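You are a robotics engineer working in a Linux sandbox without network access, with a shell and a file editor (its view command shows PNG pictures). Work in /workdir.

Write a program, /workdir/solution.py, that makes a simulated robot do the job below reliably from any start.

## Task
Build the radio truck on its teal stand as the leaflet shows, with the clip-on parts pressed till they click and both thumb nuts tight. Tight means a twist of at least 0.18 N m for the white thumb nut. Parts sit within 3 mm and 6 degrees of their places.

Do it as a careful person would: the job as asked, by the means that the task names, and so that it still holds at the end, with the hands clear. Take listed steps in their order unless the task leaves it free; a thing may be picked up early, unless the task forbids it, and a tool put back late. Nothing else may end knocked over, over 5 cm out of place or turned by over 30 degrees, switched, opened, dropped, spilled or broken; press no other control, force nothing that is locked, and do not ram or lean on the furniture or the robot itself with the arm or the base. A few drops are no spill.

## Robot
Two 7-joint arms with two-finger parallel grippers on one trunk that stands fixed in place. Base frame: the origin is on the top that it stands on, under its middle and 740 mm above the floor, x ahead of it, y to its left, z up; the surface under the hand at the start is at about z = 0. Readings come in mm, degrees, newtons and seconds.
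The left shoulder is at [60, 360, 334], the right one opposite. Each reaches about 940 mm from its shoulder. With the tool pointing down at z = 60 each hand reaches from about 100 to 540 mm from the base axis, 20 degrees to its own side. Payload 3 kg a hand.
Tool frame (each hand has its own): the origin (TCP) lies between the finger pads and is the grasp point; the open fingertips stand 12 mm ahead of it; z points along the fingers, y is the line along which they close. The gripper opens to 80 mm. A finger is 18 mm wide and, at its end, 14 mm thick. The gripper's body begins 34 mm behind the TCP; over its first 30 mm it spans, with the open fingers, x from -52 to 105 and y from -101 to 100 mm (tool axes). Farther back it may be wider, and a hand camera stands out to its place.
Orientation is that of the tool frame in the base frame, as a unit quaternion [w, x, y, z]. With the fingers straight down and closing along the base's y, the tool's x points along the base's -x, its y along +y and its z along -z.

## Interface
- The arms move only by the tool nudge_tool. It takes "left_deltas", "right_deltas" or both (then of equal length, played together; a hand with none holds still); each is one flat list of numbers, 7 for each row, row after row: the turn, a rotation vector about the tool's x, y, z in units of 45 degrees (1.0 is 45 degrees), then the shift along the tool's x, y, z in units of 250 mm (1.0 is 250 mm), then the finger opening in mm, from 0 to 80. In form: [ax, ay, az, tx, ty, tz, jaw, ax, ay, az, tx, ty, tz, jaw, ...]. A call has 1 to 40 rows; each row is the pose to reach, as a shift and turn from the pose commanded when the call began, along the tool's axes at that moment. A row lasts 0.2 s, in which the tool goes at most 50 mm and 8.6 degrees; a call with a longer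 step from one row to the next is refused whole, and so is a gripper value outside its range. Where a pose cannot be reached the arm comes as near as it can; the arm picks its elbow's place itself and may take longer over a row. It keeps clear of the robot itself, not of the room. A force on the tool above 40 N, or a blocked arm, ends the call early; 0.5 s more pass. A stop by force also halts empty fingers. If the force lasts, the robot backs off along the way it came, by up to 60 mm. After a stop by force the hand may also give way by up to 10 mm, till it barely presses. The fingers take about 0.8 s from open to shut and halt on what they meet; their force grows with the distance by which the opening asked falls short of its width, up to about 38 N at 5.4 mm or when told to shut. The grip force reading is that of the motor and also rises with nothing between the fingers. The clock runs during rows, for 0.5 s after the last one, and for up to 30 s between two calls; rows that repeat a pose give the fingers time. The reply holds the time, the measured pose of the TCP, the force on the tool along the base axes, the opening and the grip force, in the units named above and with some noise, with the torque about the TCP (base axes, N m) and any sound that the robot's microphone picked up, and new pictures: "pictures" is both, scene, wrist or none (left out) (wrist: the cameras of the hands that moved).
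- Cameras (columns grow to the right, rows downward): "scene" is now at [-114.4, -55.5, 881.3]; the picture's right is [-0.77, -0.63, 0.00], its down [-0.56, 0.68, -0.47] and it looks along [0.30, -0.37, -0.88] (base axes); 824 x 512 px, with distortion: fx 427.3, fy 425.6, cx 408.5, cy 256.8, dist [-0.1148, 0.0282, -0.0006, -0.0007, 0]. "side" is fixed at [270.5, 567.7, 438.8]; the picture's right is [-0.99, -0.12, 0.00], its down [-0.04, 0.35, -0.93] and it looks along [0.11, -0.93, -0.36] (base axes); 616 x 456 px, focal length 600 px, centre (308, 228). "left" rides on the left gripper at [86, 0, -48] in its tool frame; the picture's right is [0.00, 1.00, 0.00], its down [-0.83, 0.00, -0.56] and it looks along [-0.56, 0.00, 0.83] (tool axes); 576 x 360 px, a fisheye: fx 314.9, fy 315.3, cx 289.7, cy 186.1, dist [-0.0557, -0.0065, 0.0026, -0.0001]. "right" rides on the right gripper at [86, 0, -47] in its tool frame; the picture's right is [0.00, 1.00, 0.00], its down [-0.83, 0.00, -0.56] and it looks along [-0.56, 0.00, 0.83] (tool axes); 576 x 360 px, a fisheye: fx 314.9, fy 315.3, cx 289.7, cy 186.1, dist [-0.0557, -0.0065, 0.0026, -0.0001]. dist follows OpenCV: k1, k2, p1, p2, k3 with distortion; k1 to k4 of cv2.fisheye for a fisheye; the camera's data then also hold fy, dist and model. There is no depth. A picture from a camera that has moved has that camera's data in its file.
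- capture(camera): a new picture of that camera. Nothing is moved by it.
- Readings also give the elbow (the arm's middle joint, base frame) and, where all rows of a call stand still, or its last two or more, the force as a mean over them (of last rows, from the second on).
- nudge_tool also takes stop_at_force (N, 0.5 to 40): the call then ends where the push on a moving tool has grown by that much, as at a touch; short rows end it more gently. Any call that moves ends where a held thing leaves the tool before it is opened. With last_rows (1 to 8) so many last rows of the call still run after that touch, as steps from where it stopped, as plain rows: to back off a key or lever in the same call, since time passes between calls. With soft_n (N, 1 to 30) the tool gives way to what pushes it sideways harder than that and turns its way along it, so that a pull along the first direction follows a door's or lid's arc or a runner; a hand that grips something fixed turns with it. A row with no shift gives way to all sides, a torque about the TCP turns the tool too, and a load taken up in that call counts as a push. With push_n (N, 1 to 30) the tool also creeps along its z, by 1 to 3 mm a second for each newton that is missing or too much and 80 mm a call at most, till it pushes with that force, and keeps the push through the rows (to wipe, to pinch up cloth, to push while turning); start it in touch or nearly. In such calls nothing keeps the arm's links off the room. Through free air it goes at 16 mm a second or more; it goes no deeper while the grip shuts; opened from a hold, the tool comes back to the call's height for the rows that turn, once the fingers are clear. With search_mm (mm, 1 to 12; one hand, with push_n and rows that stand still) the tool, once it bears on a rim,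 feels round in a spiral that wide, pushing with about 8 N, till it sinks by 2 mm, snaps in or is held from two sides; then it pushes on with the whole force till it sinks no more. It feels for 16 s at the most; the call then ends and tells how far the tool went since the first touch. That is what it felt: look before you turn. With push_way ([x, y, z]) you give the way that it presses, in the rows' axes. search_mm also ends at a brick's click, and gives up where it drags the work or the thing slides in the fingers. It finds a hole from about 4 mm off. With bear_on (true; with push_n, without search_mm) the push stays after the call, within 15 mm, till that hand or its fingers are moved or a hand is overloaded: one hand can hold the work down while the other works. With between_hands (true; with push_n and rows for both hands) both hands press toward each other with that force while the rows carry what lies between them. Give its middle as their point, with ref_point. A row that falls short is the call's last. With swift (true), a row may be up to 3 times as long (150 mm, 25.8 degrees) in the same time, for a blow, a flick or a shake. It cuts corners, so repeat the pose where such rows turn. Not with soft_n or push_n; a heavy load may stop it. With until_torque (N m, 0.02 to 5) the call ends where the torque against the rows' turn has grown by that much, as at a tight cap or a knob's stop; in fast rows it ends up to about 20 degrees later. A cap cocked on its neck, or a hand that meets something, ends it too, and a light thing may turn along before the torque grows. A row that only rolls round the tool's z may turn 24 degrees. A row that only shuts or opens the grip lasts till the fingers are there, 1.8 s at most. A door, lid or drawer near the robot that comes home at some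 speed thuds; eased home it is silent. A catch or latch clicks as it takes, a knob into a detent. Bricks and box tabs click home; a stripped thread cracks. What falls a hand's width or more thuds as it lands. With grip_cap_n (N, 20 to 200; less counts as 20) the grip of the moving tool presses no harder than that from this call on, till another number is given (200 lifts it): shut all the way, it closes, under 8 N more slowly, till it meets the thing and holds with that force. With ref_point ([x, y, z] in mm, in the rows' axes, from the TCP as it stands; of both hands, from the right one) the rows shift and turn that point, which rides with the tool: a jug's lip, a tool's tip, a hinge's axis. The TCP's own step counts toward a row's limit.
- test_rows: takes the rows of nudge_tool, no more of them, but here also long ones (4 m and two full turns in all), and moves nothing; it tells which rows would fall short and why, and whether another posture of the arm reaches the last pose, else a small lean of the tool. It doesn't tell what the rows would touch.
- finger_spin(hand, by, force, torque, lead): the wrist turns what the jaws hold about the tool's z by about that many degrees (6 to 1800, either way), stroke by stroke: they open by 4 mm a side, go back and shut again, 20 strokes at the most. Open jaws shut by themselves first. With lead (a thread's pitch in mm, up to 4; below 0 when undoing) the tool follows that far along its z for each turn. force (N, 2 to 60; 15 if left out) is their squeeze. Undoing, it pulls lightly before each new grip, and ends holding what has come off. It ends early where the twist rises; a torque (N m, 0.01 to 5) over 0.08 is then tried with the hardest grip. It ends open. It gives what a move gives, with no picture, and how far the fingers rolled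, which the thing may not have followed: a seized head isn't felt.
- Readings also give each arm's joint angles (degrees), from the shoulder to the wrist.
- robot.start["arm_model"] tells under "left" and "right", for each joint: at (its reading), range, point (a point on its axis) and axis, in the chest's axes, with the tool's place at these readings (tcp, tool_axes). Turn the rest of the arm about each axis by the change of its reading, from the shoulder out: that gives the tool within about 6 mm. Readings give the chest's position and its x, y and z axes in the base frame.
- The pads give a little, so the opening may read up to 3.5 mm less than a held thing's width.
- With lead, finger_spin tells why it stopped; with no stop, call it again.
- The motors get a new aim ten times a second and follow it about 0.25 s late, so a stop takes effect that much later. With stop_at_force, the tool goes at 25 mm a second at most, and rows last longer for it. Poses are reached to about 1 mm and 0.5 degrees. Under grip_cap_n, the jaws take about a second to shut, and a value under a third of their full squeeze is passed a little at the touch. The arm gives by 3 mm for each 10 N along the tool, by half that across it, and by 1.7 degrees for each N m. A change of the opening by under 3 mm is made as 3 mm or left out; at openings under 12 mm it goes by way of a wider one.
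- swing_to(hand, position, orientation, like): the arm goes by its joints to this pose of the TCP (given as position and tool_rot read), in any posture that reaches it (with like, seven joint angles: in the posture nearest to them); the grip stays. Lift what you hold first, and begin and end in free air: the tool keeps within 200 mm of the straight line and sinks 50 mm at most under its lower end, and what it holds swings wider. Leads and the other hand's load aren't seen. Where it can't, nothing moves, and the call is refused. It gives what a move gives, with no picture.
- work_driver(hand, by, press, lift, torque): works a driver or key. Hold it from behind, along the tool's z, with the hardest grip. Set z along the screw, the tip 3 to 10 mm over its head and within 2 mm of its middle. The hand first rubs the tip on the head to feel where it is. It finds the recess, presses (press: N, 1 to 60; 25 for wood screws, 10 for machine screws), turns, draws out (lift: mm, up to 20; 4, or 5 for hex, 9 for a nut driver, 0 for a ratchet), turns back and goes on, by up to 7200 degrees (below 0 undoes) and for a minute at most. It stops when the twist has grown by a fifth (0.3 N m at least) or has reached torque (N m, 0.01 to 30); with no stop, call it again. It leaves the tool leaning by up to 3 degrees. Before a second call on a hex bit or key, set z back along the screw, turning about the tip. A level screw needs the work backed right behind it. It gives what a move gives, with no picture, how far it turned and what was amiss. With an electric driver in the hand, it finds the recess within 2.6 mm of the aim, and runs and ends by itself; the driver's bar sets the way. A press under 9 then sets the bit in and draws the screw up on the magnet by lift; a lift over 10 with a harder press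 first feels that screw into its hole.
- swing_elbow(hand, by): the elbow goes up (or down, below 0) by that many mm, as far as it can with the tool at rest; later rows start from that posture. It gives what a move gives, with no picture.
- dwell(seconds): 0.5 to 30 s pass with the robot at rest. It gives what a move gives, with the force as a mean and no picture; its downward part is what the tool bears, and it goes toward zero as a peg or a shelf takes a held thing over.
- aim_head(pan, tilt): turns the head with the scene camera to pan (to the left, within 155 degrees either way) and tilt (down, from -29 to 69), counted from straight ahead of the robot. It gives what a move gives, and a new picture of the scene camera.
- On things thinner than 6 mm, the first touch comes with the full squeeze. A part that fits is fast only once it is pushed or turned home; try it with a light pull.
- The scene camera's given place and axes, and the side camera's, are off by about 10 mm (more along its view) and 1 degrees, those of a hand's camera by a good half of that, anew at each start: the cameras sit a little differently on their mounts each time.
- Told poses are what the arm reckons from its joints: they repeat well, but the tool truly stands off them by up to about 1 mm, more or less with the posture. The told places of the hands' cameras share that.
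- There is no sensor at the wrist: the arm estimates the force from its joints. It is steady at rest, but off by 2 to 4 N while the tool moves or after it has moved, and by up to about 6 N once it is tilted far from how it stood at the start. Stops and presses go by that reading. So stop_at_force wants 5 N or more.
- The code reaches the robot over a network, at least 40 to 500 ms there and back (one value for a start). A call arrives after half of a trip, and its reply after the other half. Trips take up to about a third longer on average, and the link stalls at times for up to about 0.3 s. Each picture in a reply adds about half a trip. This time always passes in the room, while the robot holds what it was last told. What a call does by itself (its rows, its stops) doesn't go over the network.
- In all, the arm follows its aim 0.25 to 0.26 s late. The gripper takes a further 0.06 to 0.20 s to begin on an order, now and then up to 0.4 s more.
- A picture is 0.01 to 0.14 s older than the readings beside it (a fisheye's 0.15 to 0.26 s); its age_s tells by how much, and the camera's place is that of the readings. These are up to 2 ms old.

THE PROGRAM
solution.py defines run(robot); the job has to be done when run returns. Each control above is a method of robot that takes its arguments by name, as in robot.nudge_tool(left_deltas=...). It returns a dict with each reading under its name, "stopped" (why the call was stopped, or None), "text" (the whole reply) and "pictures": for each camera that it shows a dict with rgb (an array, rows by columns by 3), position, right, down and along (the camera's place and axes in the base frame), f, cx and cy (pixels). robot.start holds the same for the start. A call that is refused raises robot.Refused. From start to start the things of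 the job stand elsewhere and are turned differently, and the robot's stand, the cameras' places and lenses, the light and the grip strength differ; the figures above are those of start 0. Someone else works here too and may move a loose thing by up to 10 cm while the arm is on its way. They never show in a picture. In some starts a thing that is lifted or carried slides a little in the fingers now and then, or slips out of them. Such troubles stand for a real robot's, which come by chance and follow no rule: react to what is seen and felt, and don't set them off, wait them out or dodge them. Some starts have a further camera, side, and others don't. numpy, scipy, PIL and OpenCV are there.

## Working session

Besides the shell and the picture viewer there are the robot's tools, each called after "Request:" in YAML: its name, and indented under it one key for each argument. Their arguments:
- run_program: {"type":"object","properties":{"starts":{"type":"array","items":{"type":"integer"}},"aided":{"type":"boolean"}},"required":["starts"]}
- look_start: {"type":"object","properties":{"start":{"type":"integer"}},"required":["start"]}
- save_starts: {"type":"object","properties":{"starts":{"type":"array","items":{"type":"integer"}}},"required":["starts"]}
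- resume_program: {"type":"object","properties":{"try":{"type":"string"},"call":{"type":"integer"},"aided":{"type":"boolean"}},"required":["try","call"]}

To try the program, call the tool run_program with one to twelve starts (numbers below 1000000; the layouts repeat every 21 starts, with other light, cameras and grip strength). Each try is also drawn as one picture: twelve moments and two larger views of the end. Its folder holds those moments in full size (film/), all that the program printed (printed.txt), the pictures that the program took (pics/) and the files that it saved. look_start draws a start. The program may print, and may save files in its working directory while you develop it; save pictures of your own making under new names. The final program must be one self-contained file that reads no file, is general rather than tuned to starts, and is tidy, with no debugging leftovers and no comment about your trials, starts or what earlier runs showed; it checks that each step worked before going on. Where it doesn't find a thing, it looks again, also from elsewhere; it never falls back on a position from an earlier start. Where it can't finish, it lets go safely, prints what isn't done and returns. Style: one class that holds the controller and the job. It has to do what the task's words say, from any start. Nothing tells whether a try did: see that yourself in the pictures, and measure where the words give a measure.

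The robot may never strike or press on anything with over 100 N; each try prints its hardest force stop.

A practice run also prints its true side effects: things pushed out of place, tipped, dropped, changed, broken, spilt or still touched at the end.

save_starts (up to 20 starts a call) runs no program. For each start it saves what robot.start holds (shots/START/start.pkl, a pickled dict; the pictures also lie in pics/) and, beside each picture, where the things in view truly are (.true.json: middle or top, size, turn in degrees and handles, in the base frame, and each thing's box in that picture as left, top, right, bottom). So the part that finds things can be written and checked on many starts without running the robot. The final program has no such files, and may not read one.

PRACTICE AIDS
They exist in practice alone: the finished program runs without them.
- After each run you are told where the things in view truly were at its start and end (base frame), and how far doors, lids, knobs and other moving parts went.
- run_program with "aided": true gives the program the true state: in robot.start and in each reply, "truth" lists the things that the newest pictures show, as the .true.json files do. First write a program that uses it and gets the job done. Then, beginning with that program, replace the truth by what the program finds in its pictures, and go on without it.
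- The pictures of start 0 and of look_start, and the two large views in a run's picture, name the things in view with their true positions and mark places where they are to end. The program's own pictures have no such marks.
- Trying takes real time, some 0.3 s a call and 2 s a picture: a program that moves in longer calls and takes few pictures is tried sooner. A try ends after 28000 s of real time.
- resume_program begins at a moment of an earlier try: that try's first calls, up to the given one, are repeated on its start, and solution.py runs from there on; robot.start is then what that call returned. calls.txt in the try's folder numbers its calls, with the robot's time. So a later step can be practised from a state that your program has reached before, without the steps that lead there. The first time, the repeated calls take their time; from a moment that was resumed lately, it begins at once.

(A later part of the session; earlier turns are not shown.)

View /workdir/m1.png

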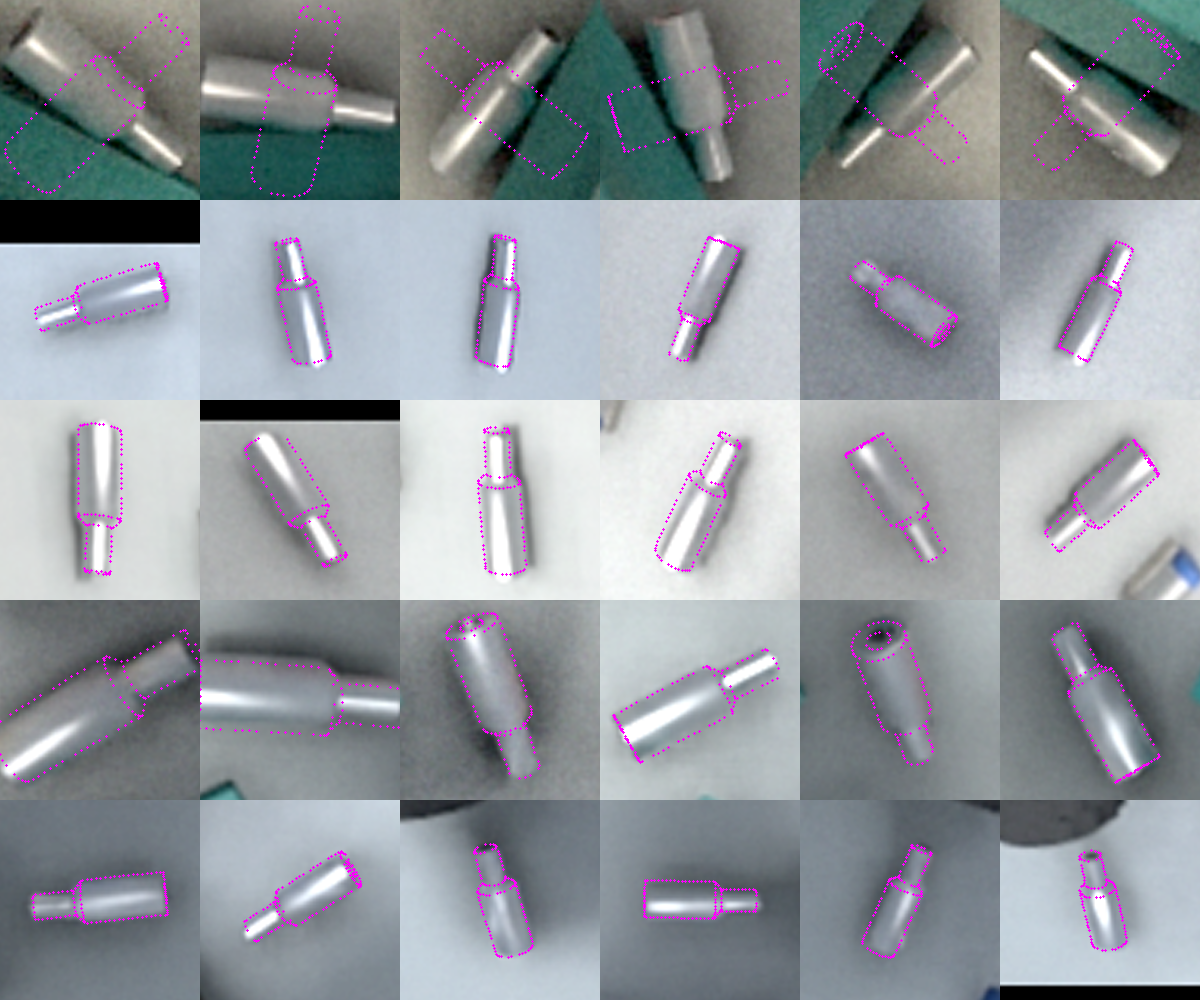

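```bash
cd /workdir; ls; wc -l src/*.py dev/*.py; cat build.sh
```

```text
build.sh
dev
leaf1.png
leaf2.png
leaf3.png
leaf4.png
m.png
m1.png
m2.png
m3.png
m4.png
pics
runs
shots
solution.py
src
start0
   166 src/10_geo.py
   134 src/20_parts.py
   238 src/30_vision.py
   266 src/35_detect.py
   118 src/40_kin.py
   320 src/50_robot.py
    52 dev/base.py
    41 dev/cam.py
    17 dev/crop.py
    42 dev/data.py
    96 dev/ex.py
    21 dev/fake.py
   127 dev/geo.py
    41 dev/kin.py
    16 dev/lay.py
    19 dev/leaf.py
    19 dev/leaf2.py
    71 dev/models.py
  1242 dev/sol.py
    21 dev/sv.py
    17 dev/t_b.py
    19 dev/t_c.py
    10 dev/t_c2.py
     9 dev/t_c3.py
    14 dev/t_d.py
    17 dev/t_e.py
    30 dev/t_fit.py
    10 dev/t_fit2.py
     9 dev/t_fit3.py
    14 dev/t_hand.py
     5 dev/t_j.py
    11 dev/t_kin.py
    22 dev/t_lay.py
     8 dev/t_m.py
    18 dev/t_s.py
    14 dev/t_stand.py
     7 dev/t_sv.py
    11 dev/t_v.py
    20 dev/wrap.py
  3332 total
#!/bin/bash
cat /workdir/src/[0-9]*.py > /workdir/dev/sol.py
```

```bash
cd /workdir; cat src/00*.py src/10_geo.py src/20_parts.py
```

```text
"""Builds the radio truck on its stand. Lengths are in mm, angles in degrees, forces in N."""
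from types import SimpleNamespace as Record

import cv2
import numpy as np
from numpy.linalg import inv, norm
from scipy.optimize import least_squares
from scipy.sparse.csgraph import dijkstra
from scipy.spatial import ConvexHull, cKDTree
from scipy.spatial.distance import cdist
from scipy.spatial.transform import Rotation


# ---------------------------------------------------------------- frames and solids

def shift(x=0.0, y=0.0, z=0.0):
    frame = np.eye(4)
    frame[:3, 3] = x, y, z
    return frame


def twist(vector):
    """The frame for a shift and a rotation vector."""
    frame = shift(*vector[:3])
    frame[:3, :3] = cv2.Rodrigues(np.radians(np.array(vector[3:6], float)))[0]
    return frame


def untwist(frame):
    return np.r_[frame[:3, 3], Rotation.from_matrix(frame[:3, :3]).as_rotvec(degrees=True)]


def turn(axis, angle):
    return twist([0, 0, 0] + [angle * (name == axis) for name in "xyz"])


def moved(frame, step):
    """The frame after a shift and a turn about its own origin, both along the base axes."""
    result = twist(step) @ shift(*-frame[:3, 3]) @ frame
    result[:3, 3] += frame[:3, 3]
    return result


def apply(frame, points):
    return np.asarray(points, float) @ frame[:3, :3].T + frame[:3, 3]


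def unit(vectors):
    return vectors / (norm(vectors, axis=-1, keepdims=True) + 1e-12)


def apart(one, other):
    """Distance and angle between two frames."""
    step = untwist(inv(one) @ other)
    return norm(step[:3]), norm(step[3:])


def box(x0, x1, y0, y1, z0, z1, colour):
    return np.array([[x, y, z] for x in (x0, x1) for y in (y0, y1) for z in (z0, z1)], float), colour


def slab(outline, y0, y1, colour):
    return np.array([[x, y, z] for x, z in outline for y in (y0, y1)], float), colour


def rod(start, end, radius, colour, end_radius=None):
    start, end = np.array(start, float), np.array(end, float)
    along = unit(end - start)
    across = unit(np.cross(along, [1, 0, 0] if abs(along[0]) < 0.9 else [0, 1, 0]))
    sides = 16 if radius < 8 else 28
    angles = (np.arange(sides) + 0.5) * 2 * np.pi / sides
    ring = np.outer(np.cos(angles), across) + np.outer(np.sin(angles), np.cross(along, across))
    ring *= 1 + 3.3 / sides ** 2
    return np.vstack([start + radius * ring, end + (end_radius or radius) * ring]), colour


def peg(x, y, z0, z1, radius, colour, end_radius=None):
    return rod((x, y, z0), (x, y, z1), radius, colour, end_radius)


def disc(y0, y1, z, radius, colour, end_radius=None):
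    return rod((0, y0, z), (0, y1, z), radius, colour, end_radius)


def make_hull(solids):
    """The face planes of a union of convex solids, and a ball round them."""
    faces = [ConvexHull(corners).equations for corners, _ in solids]
    planes = [each[np.unique(each.round(4) + 0.0, axis=0, return_index=True)[1]] for each in faces]
    corners = np.vstack([corners for corners, _ in solids])
    middle = (corners.min(0) + corners.max(0)) / 2
    return Record(planes=np.vstack(planes), first=np.cumsum([0] + [len(each) for each in planes[:-1]]), corners=corners,
                  colours=np.array([colour for _, colour in solids]), middle=middle,
                  radius=norm(corners - middle, axis=1).max())


def make_shape(solids, spacing=1.5):
    """A hull with points along its outer edges and points over its skin."""
    shape, edges, skin = make_hull(solids), [], []
    for index, (corners, _) in enumerate(solids):
        hull = ConvexHull(corners)
        faces = hull.equations
        for face, neighbours in enumerate(hull.neighbors):
            a, b, c = corners[hull.simplices[face]]
            count = int(max(norm(b - a), norm(c - a), norm(c - b)) / 2.0) + 1
            u, v = np.nonzero(np.add.outer(np.arange(count + 1), np.arange(count + 1)) <= count)
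            skin.append(a + np.outer(u / count, b - a) + np.outer(v / count, c - a))
            for opposite, other in enumerate(neighbours):
                if other > face and faces[face, :3] @ faces[other, :3] < 0.9999:
                    start, end = corners[np.delete(hull.simplices[face], opposite)]
                    count = max(1, round(norm(end - start) / spacing))
                    rest = np.r_[unit(end - start), faces[face, :3], faces[other, :3], index]
                    points = start + np.outer((np.arange(count) + 0.5) / count, end - start)
                    edges.append(np.c_[points, np.tile(rest, (count, 1))])
    edges, skin = np.vstack(edges), np.vstack(skin)
    points, left, right, owner = edges[:, :3], edges[:, 6:9], edges[:, 9:12], edges[:, 12].astype(int)
    inside = depths(shape, points)
    inside[np.arange(len(points)), owner] = 1
    keep = inside.min(1) > -0.05
    alike = shape.colours[owner][:, None] == shape.colours
    for one, other in ((left, right), (right, left)):
        flush = ((depths(shape, points + 0.3 * other - 0.1 * one) < 0) & alike).any(1)
        keep &= ~(flush & (depths(shape, points + 0.3 * other + 0.2 * one).min(1) > 0))
    shape.edges, shape.tangents, shape.left, shape.right = points[keep], edges[keep, 3:6], left[keep], right[keep]
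    shape.sharp = (shape.left * shape.right).sum(1) < 0.85
    skin = skin[np.unique((skin / 2.5).round(), axis=0, return_index=True)[1]]
    shape.skin = skin[depths(shape, skin).min(1) > -0.5]
    return shape


def depths(shape, points):
    """For each point and solid, how far the point is outside (below 0: inside)."""
    return np.maximum.reduceat(points @ shape.planes[:, :3].T + shape.planes[:, 3], shape.first, axis=1)


def cast(shape, origins, ways):
    """For each ray and solid, how far along the ray it enters and leaves."""
    slope = (ways @ shape.planes[:, :3].T).astype(np.float32)
    slope[abs(slope) < 1e-7] = 1e-7
    reach = -(np.atleast_2d(origins) @ shape.planes[:, :3].T + shape.planes[:, 3]).astype(np.float32) / slope
    return (np.maximum.reduceat(np.where(slope < 0, reach, -1e9), shape.first, axis=1),
            np.minimum.reduceat(np.where(slope > 0, reach, 1e9), shape.first, axis=1))


def hidden(shape, frame, points, eye):
    """Which points the shape, standing at the frame, hides from the eye."""
    points, eye = apply(inv(frame), points), apply(inv(frame), eye)
    ways = unit(eye - points)
    near = np.flatnonzero(norm(np.cross(shape.middle - eye, ways), axis=1) < shape.radius)
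    result = np.zeros(len(points), bool)
    if len(near):
        enter, leave = cast(shape, points[near], ways[near])
        before = enter < norm(eye - points[near], axis=1)[:, None]
        result[near] = ((leave - np.maximum(enter, 0) > 0.4) & before).any(1)
    return result


def outline(shape, frame, eye, most=700):
    """Points and directions (base frame) of the edges that the shape shows to the eye."""
    ways = apply(inv(frame), eye) - shape.edges
    left, right = (ways * shape.left).sum(1) > 0, (ways * shape.right).sum(1) > 0
    shown = np.flatnonzero((left ^ right) | (left & right & shape.sharp))
    shown = shown[np.unique(np.linspace(0, len(shown) - 1, most).astype(int))]
    points = apply(frame, shape.edges[shown])
    free = ~hidden(shape, frame, points, eye)
    return points[free], shape.tangents[shown[free]] @ frame[:3, :3].T


# ---------------------------------------------------------------- the kit (x to the truck's front, z up)

BOTH = (-1, 1)


def stud(x, y, z, colour="grey"):
    return peg(x, y, z, z + 3.6, 2.9, colour)


def hoop(x, y, z0, z1, radius, colour):
    """Two legs and a top bar with rounded corners."""
    solids = [rod((x, 4 - y, z1), (x, y - 4, z1), radius, colour)]
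    for s in BOTH:
        solids += [peg(x, s * y, z0, z1 - 4, radius, colour),
                   rod((x, s * (y + 0.2), z1 - 4.8), (x, s * (y - 4.8), z1 + 0.2), radius, colour)]
    return solids


def sockets(y):
    return [peg(0, s * y, -0.1, 1, 3.1, "hole") for s in BOTH]


def stand_solids():
    return ([box(-59.7, 59.7, -39.8, 39.8, 0, 5.6, "teal"), box(-41.7, 41.7, -18.8, 18.8, 5.6, 33, "teal"),
             peg(-25, 0, 33, 39.8, 4.9, "metal"), peg(25, 0, 33, 39.8, 2.9, "metal")]
            + [peg(s * 53, t * 33, 5.6, 6.6, 2.7, "metal") for s in BOTH for t in BOTH])


def chassis_solids():
    solids = [box(-117.9, 117.9, -25.9, 25.9, 0, 8, "grey"), peg(-25, 0, -0.1, 8.1, 5.3, "hole"),
              peg(25, 0, -0.1, 8.1, 3.3, "hole")]
    for s in BOTH:
        solids += [peg(s * 90, 0, 8, 64.5, 2.9, "metal"), stud(-57.6, s * 7, 8), stud(37, s * 9, 8),
                   box(-60, 60, s * 23.1, s * 25.9, 8, 12, "grey"), box(-36, 16.5, s * 14.3, s * 17, 8, 13, "grey"),
                   box(s * 23.8 - 9.7, s * 26.3 - 9.7, -17, 17, 8, 13, "grey")]
        for t in BOTH:
            solids += [stud(s * 110, t * 12, 8)]
            solids += [box(s * 72 + u * 3.4, s * 72 + u * 12, t * 23.1, t * 25.9, 8, 27.8, "grey") for u in BOTH]
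    return solids


def body_solids():
    solids = [box(-115.6, 113.4, -27.7, 27.7, 5, 13.8, "red"), box(-30.8, 32.8, -23.6, 23.6, 13.8, 15.5, "black"),
              box(41, 113.4, -27.7, 27.7, 13.8, 31, "red"), peg(-90, 0, 0, 13.9, 3.6, "hole"),
              peg(90, 0, 0, 31.1, 3.6, "hole")]
    for s in BOTH:
        solids += [stud(-48, s * 12, 13.8), stud(-9.6, s * 9, 15.5), stud(53.2, s * 16, 31)]
    return solids


def axle_solids(geared):
    solids = [disc(-27, 27, 0, 3, "metal")] + [disc(14.4, 19.2, 0, 8.5, "orange")] * geared
    for s in BOTH:
        solids += [disc(s * 35, s * 51.2, 0, 27.6, "black"), disc(s * 32.1, s * 35, 0, 23.9, "black", 27.6),
                   disc(s * 51.2, s * 54, 0, 27.6, "black", 23.9), disc(s * 31.8, s * 54.3, 0, 16.9, "yellow"),
                   disc(s * 26.8, s * 32, 0, 3.2, "yellow", 9.2)]
    return solids


SOLIDS = {
    "stand": stand_solids(),
    "chassis": chassis_solids(),
    "motor": [box(-8.8, 8.8, -13, 13, 0, 4.8, "metal"), disc(-7.8, 11.6, 11.2, 8.4, "metal"),
              disc(-12.8, -7.8, 11.2, 8.4, "blue"), disc(12.4, 19.6, 11.2, 5.4, "brass")],
    "battery": [box(-22.6, 22.6, -13.1, 13.1, 0.4, 16.2, "green")],
    "receiver": [box(-10.8, 10.8, -15.8, 15.8, 0, 16, "blue")]
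                + [box(-7.2, 7.2, y - 1.1, y + 1.1, 15, 16.2, "hole") for y in (-9, -3, 3, 9)] + sockets(9),
    "geared axle": axle_solids(True),
    "plain axle": axle_solids(False),
    "bumper": [box(-8, 8, -26, 26, 0, 12, "black"), box(-16.3, -8, -28.8, 28.8, 0, 12.6, "black")]
              + [box(-16.7, -15, s * 15.7, s * 26.3, 2.5, 9, "red") for s in BOTH] + sockets(12),
    "bull bar": [box(-8, 8, -25.9, 25.9, 0, 8, "metal"), box(8, 16.8, -28.6, 28.6, 0, 12.5, "metal")]
                + hoop(12.8, 17.1, 12.5, 35.3, 2.5, "metal") + sockets(12),
    "body": body_solids(),
    "spare wheel": [peg(0, 0, 3, 15, 26.8, "black"), peg(0, 0, 0, 3, 24, "black", 26.8),
                    peg(0, 0, 15, 17.9, 26.8, "black", 24), peg(0, 0, -0.1, 18.1, 16.4, "yellow"),
                    peg(0, 0, -0.2, 18.2, 3.6, "hole")],
    "nut": [peg(0, 0, 0, 13.6, 12.9, "white"), peg(0, 0, -0.1, 13.7, 4.9, "brass"), peg(0, 0, -0.2, 13.8, 3.1, "hole")],
    "roll bar": [box(-8.8, 8.8, -26.8, 26.8, 0, 7.9, "black")] + hoop(0, 22, 7.9, 55, 3.3, "black") + sockets(12),
    "seat": [box(-12.9, 12.9, -16.9, 16.9, 0, 11.6, "yellow"),
             slab([(-12.5, 11.6), (-5, 11.6), (-8.8, 32), (-14.9, 32)], -16.6, 16.6, "yellow")] + sockets(9),
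    "exhaust": [peg(0, 0, 0, 26.4, 7, "metal"), peg(0, 0, 26.4, 28.8, 7, "metal", 4.1), peg(0, 0, 28.8, 41.9, 4.1, "metal"),
                peg(0, 0, -0.1, 1, 3.1, "hole")],
    "aerial": [peg(0, 0, 0, 17.4, 6.9, "orange"), peg(0, 0, 17.4, 82.6, 1.3, "orange"), peg(0, 0, 82.6, 91.2, 2.9, "orange")],
    "cab": [slab([(-34.7, 0), (34.7, 0), (34.7, 22.5), (23.2, 48.3), (-34.7, 48.3)], -26.8, 26.8, "red")]
           + [stud(0, s * 15.8, 48.3) for s in BOTH],
    "beacon": [peg(0, 0, 0, 12, 7.3, "amber"), peg(0, 0, 12, 15.4, 7.3, "amber", 6)],
}


def spins(axis, count):
    return np.array([turn(axis, 360 * index / count) for index in range(count)])


def flipped(frames, flip):
    return np.concatenate([frames, frames @ flip])


SYMMETRIES = dict.fromkeys(SOLIDS, spins("z", 1))
SYMMETRIES.update(dict.fromkeys(("battery", "receiver", "roll bar"), spins("z", 2)))
SYMMETRIES.update(dict.fromkeys(("exhaust", "aerial", "beacon"), spins("z", 24)))
SYMMETRIES.update({kind: flipped(spins("z", 24), shift(z=height) @ turn("y", 180))
                   for kind, height in (("spare wheel", 17.9), ("nut", 13.6))})
SYMMETRIES.update({"geared axle": spins("y", 24), "plain axle": flipped(spins("y", 24), turn("z", 180))})


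def hand_solids(opening):
    """The fingers, the gripper's body and its camera in the tool frame."""
    solids = []
    for s in BOTH:
        y0, y1 = s * opening / 2, s * (opening / 2 + 14)
        knuckle = box(-11, 11, y0 + s * 2, y1 + s * 12, -36, -22, "")[0]
        solids += [box(-9, 9, y0, y1, -6, 12, "finger"), (np.vstack([box(-9, 9, y0, y1, -6, -5, "")[0], knuckle]), "finger")]
    return solids + [slab([(-19, -33), (19, -33), (32, -62), (32, -110), (-32, -110), (-32, -62)], -103, 103, "palm"),
                     box(-53, -28, -16, 16, -83, -41, "palm"), peg(0, 0, -260, -100, 52, "palm"),
                     slab([(71, -64), (92, -44), (113, -65), (92, -85)], -17, 17, "camera"),
                     rod((28, 0, -93), (78, 0, -71), 9, "camera")]


def mount_solids():
    """The fixed parts of the robot: the feet of the arms, and the head's mast with its clamp."""
    solids = [box(-80, 105, -34, 34, 70, 115, ""), peg(10, 0, 0, 70, 48, ""), box(0, 85, -27, 27, 0, 12, ""),
              rod((-30, 0, 100), (-170, 0, 860), 40, ""),
              peg(-140, 0, 820, 980, 90, "")]
    for s in BOTH:
        solids += [peg(60, s * 360, 0, 140, 78, "", 62), peg(60, s * 360, 140, 290, 62, ""),
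                   slab([(-100, 0), (60, 0), (60, 140), (-100, 70)], s * 265, s * 455, "")]
    return solids


def make_easels(feet):
    """Leaflets that lean back from their feet (x, and the span in y), with their props."""
    return make_hull([slab([(x, 0), (x + 165, 268), (x + 400, 268), (x + 400, 0)], y0, y1, "") for x, y0, y1 in feet])cat: 'src/00*.py': No such file or directory
```

```bash
cd /workdir; cat src/30_vision.py
```

```text
# ---------------------------------------------------------------- pictures

def grey_of(rgb):
    """The colour that the grey table has in a picture."""
    pixels = rgb[::4, ::4].reshape(-1, 3) + np.float32(1)
    shares = pixels / pixels.mean(1, keepdims=True)
    plain = np.ptp(shares, axis=1) <= max(0.45, np.percentile(np.ptp(shares, axis=1), 20))
    return np.median(shares[plain], 0) * np.median(pixels[plain])


def make_view(picture, correction):
    """A picture with its lens and its camera's frame, as told and as corrected."""
    told = shift(*picture["position"])
    u, _, v = np.linalg.svd(np.array([picture["right"], picture["down"], picture["along"]], float).T)
    told[:3, :3] = u @ v
    rgb = np.asarray(picture["rgb"])
    smooth = cv2.GaussianBlur(rgb.astype(np.float32), (0, 0), 0.6)
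    return Record(rgb=rgb, smooth=smooth, grey=grey_of(rgb), told=told, frame=told @ correction, blockers=[], fields={},
                  focal=np.array([picture["f"], picture.get("fy", picture["f"])]),
                  centre=np.array([picture["cx"], picture["cy"]]), bend=np.array(picture["dist"], float))


def bent(view, angle):
    k, square = view.bend, angle * angle
    return 1 + square * (k[0] + square * (k[1] + square * (k[2] + square * k[3])))


def project(view, points):
    """Pixels of points in a hand camera's fisheye picture."""
    local = (points - view.frame[:3, 3]) @ view.frame[:3, :3]
    radius = np.hypot(local[..., 0], local[..., 1]) + 1e-9
    angle = np.minimum(np.arctan2(radius, local[..., 2]), 1.45)
    return local[..., :2] * (angle * bent(view, angle) / radius)[..., None] * view.focal + view.centre


def rays(view, pixels):
    flat = (np.asarray(pixels, float) - view.centre) / view.focal
    radius = norm(flat, axis=-1) + 1e-9
    angle = radius
    for _ in range(10):
        angle = radius / bent(view, angle)
    local = np.concatenate([flat * (np.sin(angle) / radius)[..., None], np.cos(angle)[..., None]], -1)
    return local @ view.frame[:3, :3].T


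def on_level(view, pixels, height):
    ways = rays(view, pixels)
    return view.frame[:3, 3] + ways * ((height - view.frame[2, 3]) / ways[..., 2:])


def in_picture(view, pixels, margin=3):
    height, width = view.rgb.shape[:2]
    x, y = abs(pixels[..., 0] - width / 2), abs(pixels[..., 1] - height / 2)
    return (x < width / 2 - margin) & (y < height / 2 - margin) & (x * x + y * y < (0.545 * width - margin) ** 2)


def sample(image, pixels):
    pixels = np.asarray(pixels, np.float32)
    flat = pixels.reshape(-1, pixels.shape[-2], 2)
    values = cv2.remap(image, flat[..., 0], flat[..., 1], cv2.INTER_LINEAR, borderMode=cv2.BORDER_REPLICATE)
    return values.reshape(pixels.shape[:-1] + image.shape[2:])


def seen_edges(view, shape, frame, others=(), most=700):
    """The shape's edges that this picture shows past the fingers and the other (shape, frame) pairs."""
    eye = view.frame[:3, 3]
    points, tangents = outline(shape, frame, eye, most)
    keep = np.flatnonzero(in_picture(view, project(view, points), 5))
    for other, place in list(view.blockers) + list(others):
        keep = keep[~hidden(other, place, points[keep], eye)]
    return points[keep], tangents[keep]


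def find_edges(view, points, tangents, reach):
    """For each edge point: pixels to the picture's nearest edge, how sure that is, and pixels per mm of motion."""
    pixels = project(view, points)
    along = unit(project(view, points + 0.1 * tangents) - pixels)
    across = along[:, ::-1] * [-1, 1]
    gain = np.stack([((project(view, points + 0.05 * way) - pixels) * across).sum(1) / 0.05 for way in np.eye(3)], 1)
    steps = np.arange(-reach - 1, reach + 1.01, 0.5)
    line = pixels[:, None] + across[:, None] * steps[:, None]
    profile = sum(sample(view.smooth, line + k * along[:, None]) for k in (-1.2, 0, 1.2)) / 3
    slope = norm(profile[:, 2:] - profile[:, :-2], axis=2)
    middle = slope[:, 1:-1]
    merit = np.sqrt(middle) * (middle >= slope[:, :-2]) * (middle >= slope[:, 2:]) * np.exp(-(steps[2:-2] / reach) ** 2)
    best, rows = merit.argmax(1) + 1, np.arange(len(points))
    before, peak, after = slope[rows, best - 1], slope[rows, best], slope[rows, best + 1]
    offset = steps[best + 1] + 0.25 * (before - after) / np.minimum(before - 2 * peak + after, -1e-6)
    found = (merit.max(1) > 0) & in_picture(view, pixels, reach + 2)
    return np.where(found, offset, 0), found * peak ** 2 / (peak ** 2 + 49), gain


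def robust_step(slopes, offsets, weights, stiffness, pull, reach):
    """Least-squares step that discounts stray edges and is held back by a prior."""
    step = np.zeros(slopes.shape[1])
    for _ in range(6):
        weight = weights / (1 + ((offsets - slopes @ step) / max(0.5, reach / 4)) ** 2) ** 2
        step = np.linalg.solve(slopes.T @ (slopes * weight[:, None]) + stiffness,
                               slopes.T @ (weight * offsets) + stiffness @ pull)
    return step


def fit(views, members, frame, spread, axes=np.eye(3), others=(), reaches=(5, 3, 2, 2, 1.5)):
    """Moves a rigid group of (shape, offset) members till its edges lie on the pictures' edges.

    spread says how far the frame may be off, in shifts along and turns about the given axes."""
    basis = np.kron(np.eye(2), axes)
    stiffness = 3 * basis @ np.diag(np.array(spread, float) ** -2) @ basis.T
    start, edges = frame, []
    for index, reach in enumerate(reaches):
        if index % 2 == 0:
            edges = []
            for view in views:
                for shape, offset in members:
                    rest = [(s, frame @ o) for s, o in members if o is not offset] + list(others)
                    points, tangents = seen_edges(view, shape, frame @ offset, rest)
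                    if len(points):
                        edges.append((view, apply(inv(frame), points), tangents @ frame[:3, :3]))
        if not edges:
            return frame
        rows = []
        for view, points, tangents in edges:
            points = apply(frame, points)
            zoom = np.clip(230 / norm(points.mean(0) - view.frame[:3, 3]), 1, max(1, reach / 2))
            offsets, weights, gain = find_edges(view, points, tangents @ frame[:3, :3].T, round(2 * reach * zoom) / 2)
            rows.append(np.c_[gain, np.radians(np.cross(points - frame[:3, 3], gain)), offsets, weights])
        rows = np.vstack(rows)
        pull = np.r_[start[:3, 3] - frame[:3, 3], untwist(start @ inv(frame))[3:]]
        frame = moved(frame, robust_step(rows[:, :6], rows[:, 6], rows[:, 7], stiffness, pull, reach))
    return frame


def edge_field(image, floor=1.5):
    """Per pixel, how surely a thin edge passes, as a vector at twice the angle of its normal."""
    dx, dy = cv2.Sobel(image, cv2.CV_32F, 1, 0, scale=1 / 8), cv2.Sobel(image, cv2.CV_32F, 0, 1, scale=1 / 8)
    mix = np.full((1, 3), 1 / 3, np.float32)
    xx, yy, xy = (cv2.GaussianBlur(cv2.transform(a * b, mix), (0, 0), 0.7) for a, b in ((dx, dx), (dy, dy), (dx, dy)))
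    vectors = cv2.merge([xx - yy, 2 * xy])
    energy = cv2.magnitude(xx - yy, 2 * xy) + 1e-6
    slope = np.sqrt(energy)
    ridge = np.maximum(slope - 0.8 * cv2.GaussianBlur(slope, (0, 0), 3), 0) ** 2
    noise = max(0.5, floor * float(np.median(slope[::3, ::3]))) ** 2
    return vectors * (ridge / (ridge + noise) / energy)[..., None]


def field_of(view, blur=0.0):
    if blur not in view.fields:
        view.fields[blur] = cv2.GaussianBlur(field_of(view), (0, 0), blur) if blur else edge_field(view.smooth)
    return view.fields[blur]


def edge_support(view, points, tangents, blur=0.0, shifts=np.zeros((1, 3))):
    """For each shift and edge point, how well the picture bears that edge out (-1 to 1)."""
    along = unit(project(view, points + 0.1 * tangents) - project(view, points))
    wanted = np.c_[along[:, 1] ** 2 - along[:, 0] ** 2, -2 * along[:, 0] * along[:, 1]].astype(np.float32)
    pixels = project(view, points + shifts[:, None])
    return np.einsum("spk,pk->sp", sample(field_of(view, blur), pixels), wanted) * in_picture(view, pixels)


def support(views, shape, frame, others=()):
    """The share of the shape's visible edges that the pictures bear out, and how many points that rests on."""
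    values = [edge_support(view, *edges)[0] for view in views
              for edges in [seen_edges(view, shape, frame, others, 400)] if len(edges[0])]
    return (float(np.concatenate(values).mean()), sum(map(len, values))) if values else (0.0, 0)


def search(views, shape, frame, span, turns, others=(), step=1.5):
    """The best fitting frame among level shifts within the span and the given turns about the vertical."""
    line = np.arange(-span, span + 0.01, step)
    shifts = np.array([[x, y, 0] for x in line for y in line])
    middle = shift(*apply(frame, shape.middle))
    best = -np.inf, frame
    for angle in turns:
        place = middle @ turn("z", angle) @ inv(middle) @ frame
        total = np.zeros(len(shifts))
        for view in views:
            points, tangents = seen_edges(view, shape, place, others, 220)
            if len(points):
                blur = round(0.9 * step * view.focal[0] / norm(middle[:3, 3] - view.frame[:3, 3])) / 2
                total += edge_support(view, points, tangents, blur, shifts).sum(1) / (len(points) + 20)
        if total.max() > best[0]:
            best = total.max(), shift(*shifts[total.argmax()]) @ place
    return best[1]



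def teal_blob(rgb):
    """The pixels of the largest teal patch."""
    hue, colourful, bright = cv2.split(cv2.cvtColor(np.ascontiguousarray(rgb), cv2.COLOR_RGB2HSV))
    mask = ((abs(hue.astype(int) - 90) < 12) & (colourful > 85) & (bright > 20)).astype(np.uint8)
    count, labels, stats, _ = cv2.connectedComponentsWithStats(cv2.morphologyEx(mask, cv2.MORPH_OPEN, np.ones((3, 3))))
    return np.argwhere(labels == 1 + stats[1:, 4].argmax())[:, ::-1] if count > 1 else np.zeros((0, 2))


def head_ray(picture, pixel):
    lens = np.array([[picture["f"], 0, picture["cx"]], [0, picture.get("fy", picture["f"]), picture["cy"]], [0, 0, 1]])
    flat = cv2.undistortPoints(np.array([[pixel]], float), lens, np.array(picture.get("dist", [0] * 5), float))
    return np.r_[flat.ravel(), 1] @ np.array([picture["right"], picture["down"], picture["along"]])


def rough_mount(views, stand):
    """The camera's correction and the stand's frame that match the stand's teal outline in the pictures."""
    ways = np.array([[np.cos(angle), np.sin(angle)] for angle in np.arange(16) * np.pi / 8])
    blobs = [teal_blob(view.rgb) for view in views]
    extents = [(blob @ ways.T).max(0) for blob in blobs]
    middle = np.median([on_level(view, blob.mean(0), 12) for view, blob in zip(views, blobs)], 0)

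    def misfit(values):
        corners = apply(shift(*values[6:8]) @ turn("z", values[8]), stand.corners[:16])
        for view in views:
            view.frame = view.told @ twist(values)
        misses = [(project(view, corners) @ ways.T).max(0) - extent for view, extent in zip(views, extents)]
        return np.concatenate(misses + [values[:3] / 8, values[3:6]])

    best = min((least_squares(misfit, np.r_[np.zeros(6), middle[:2], yaw], loss="soft_l1") for yaw in (-150, -90, -30)),
               key=lambda result: result.cost).x
    return twist(best), shift(*best[6:8]) @ turn("z", best[8])


def fit_mount(views, shape, frame, correction, reaches=(6, 4, 3, 2, 2, 1.5)):
    """Refines the camera's correction and an upright shape's frame together, on the shape's edges."""
    stiffness = 3 * np.diag(np.array([6, 6, 6, 1, 1, 1, 20, 20, 0.5, 10.0]) ** -2)
    for reach in reaches:
        rows = []
        for view in views:
            view.frame = view.told @ correction
            points, tangents = seen_edges(view, shape, frame)
            offsets, weights, gain = find_edges(view, points, tangents, reach)
            axes, turning = view.frame[:3, :3], np.radians(np.cross(points - view.frame[:3, 3], gain))
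            yawing = np.radians(np.cross(points - frame[:3, 3], gain))[:, 2]
            rows.append(np.c_[-gain @ axes, -turning @ axes, gain, yawing, offsets, weights])
        rows, pull = np.vstack(rows), np.r_[-untwist(correction), 0, 0, -frame[2, 3], 0]
        step = robust_step(rows[:, :10], rows[:, 10], rows[:, 11], stiffness, pull, reach)
        correction, frame = correction @ twist(step), moved(frame, np.r_[step[6:9], 0, 0, step[9]])
    for view in views:
        view.frame = view.told @ correction
    return correction, frame
```

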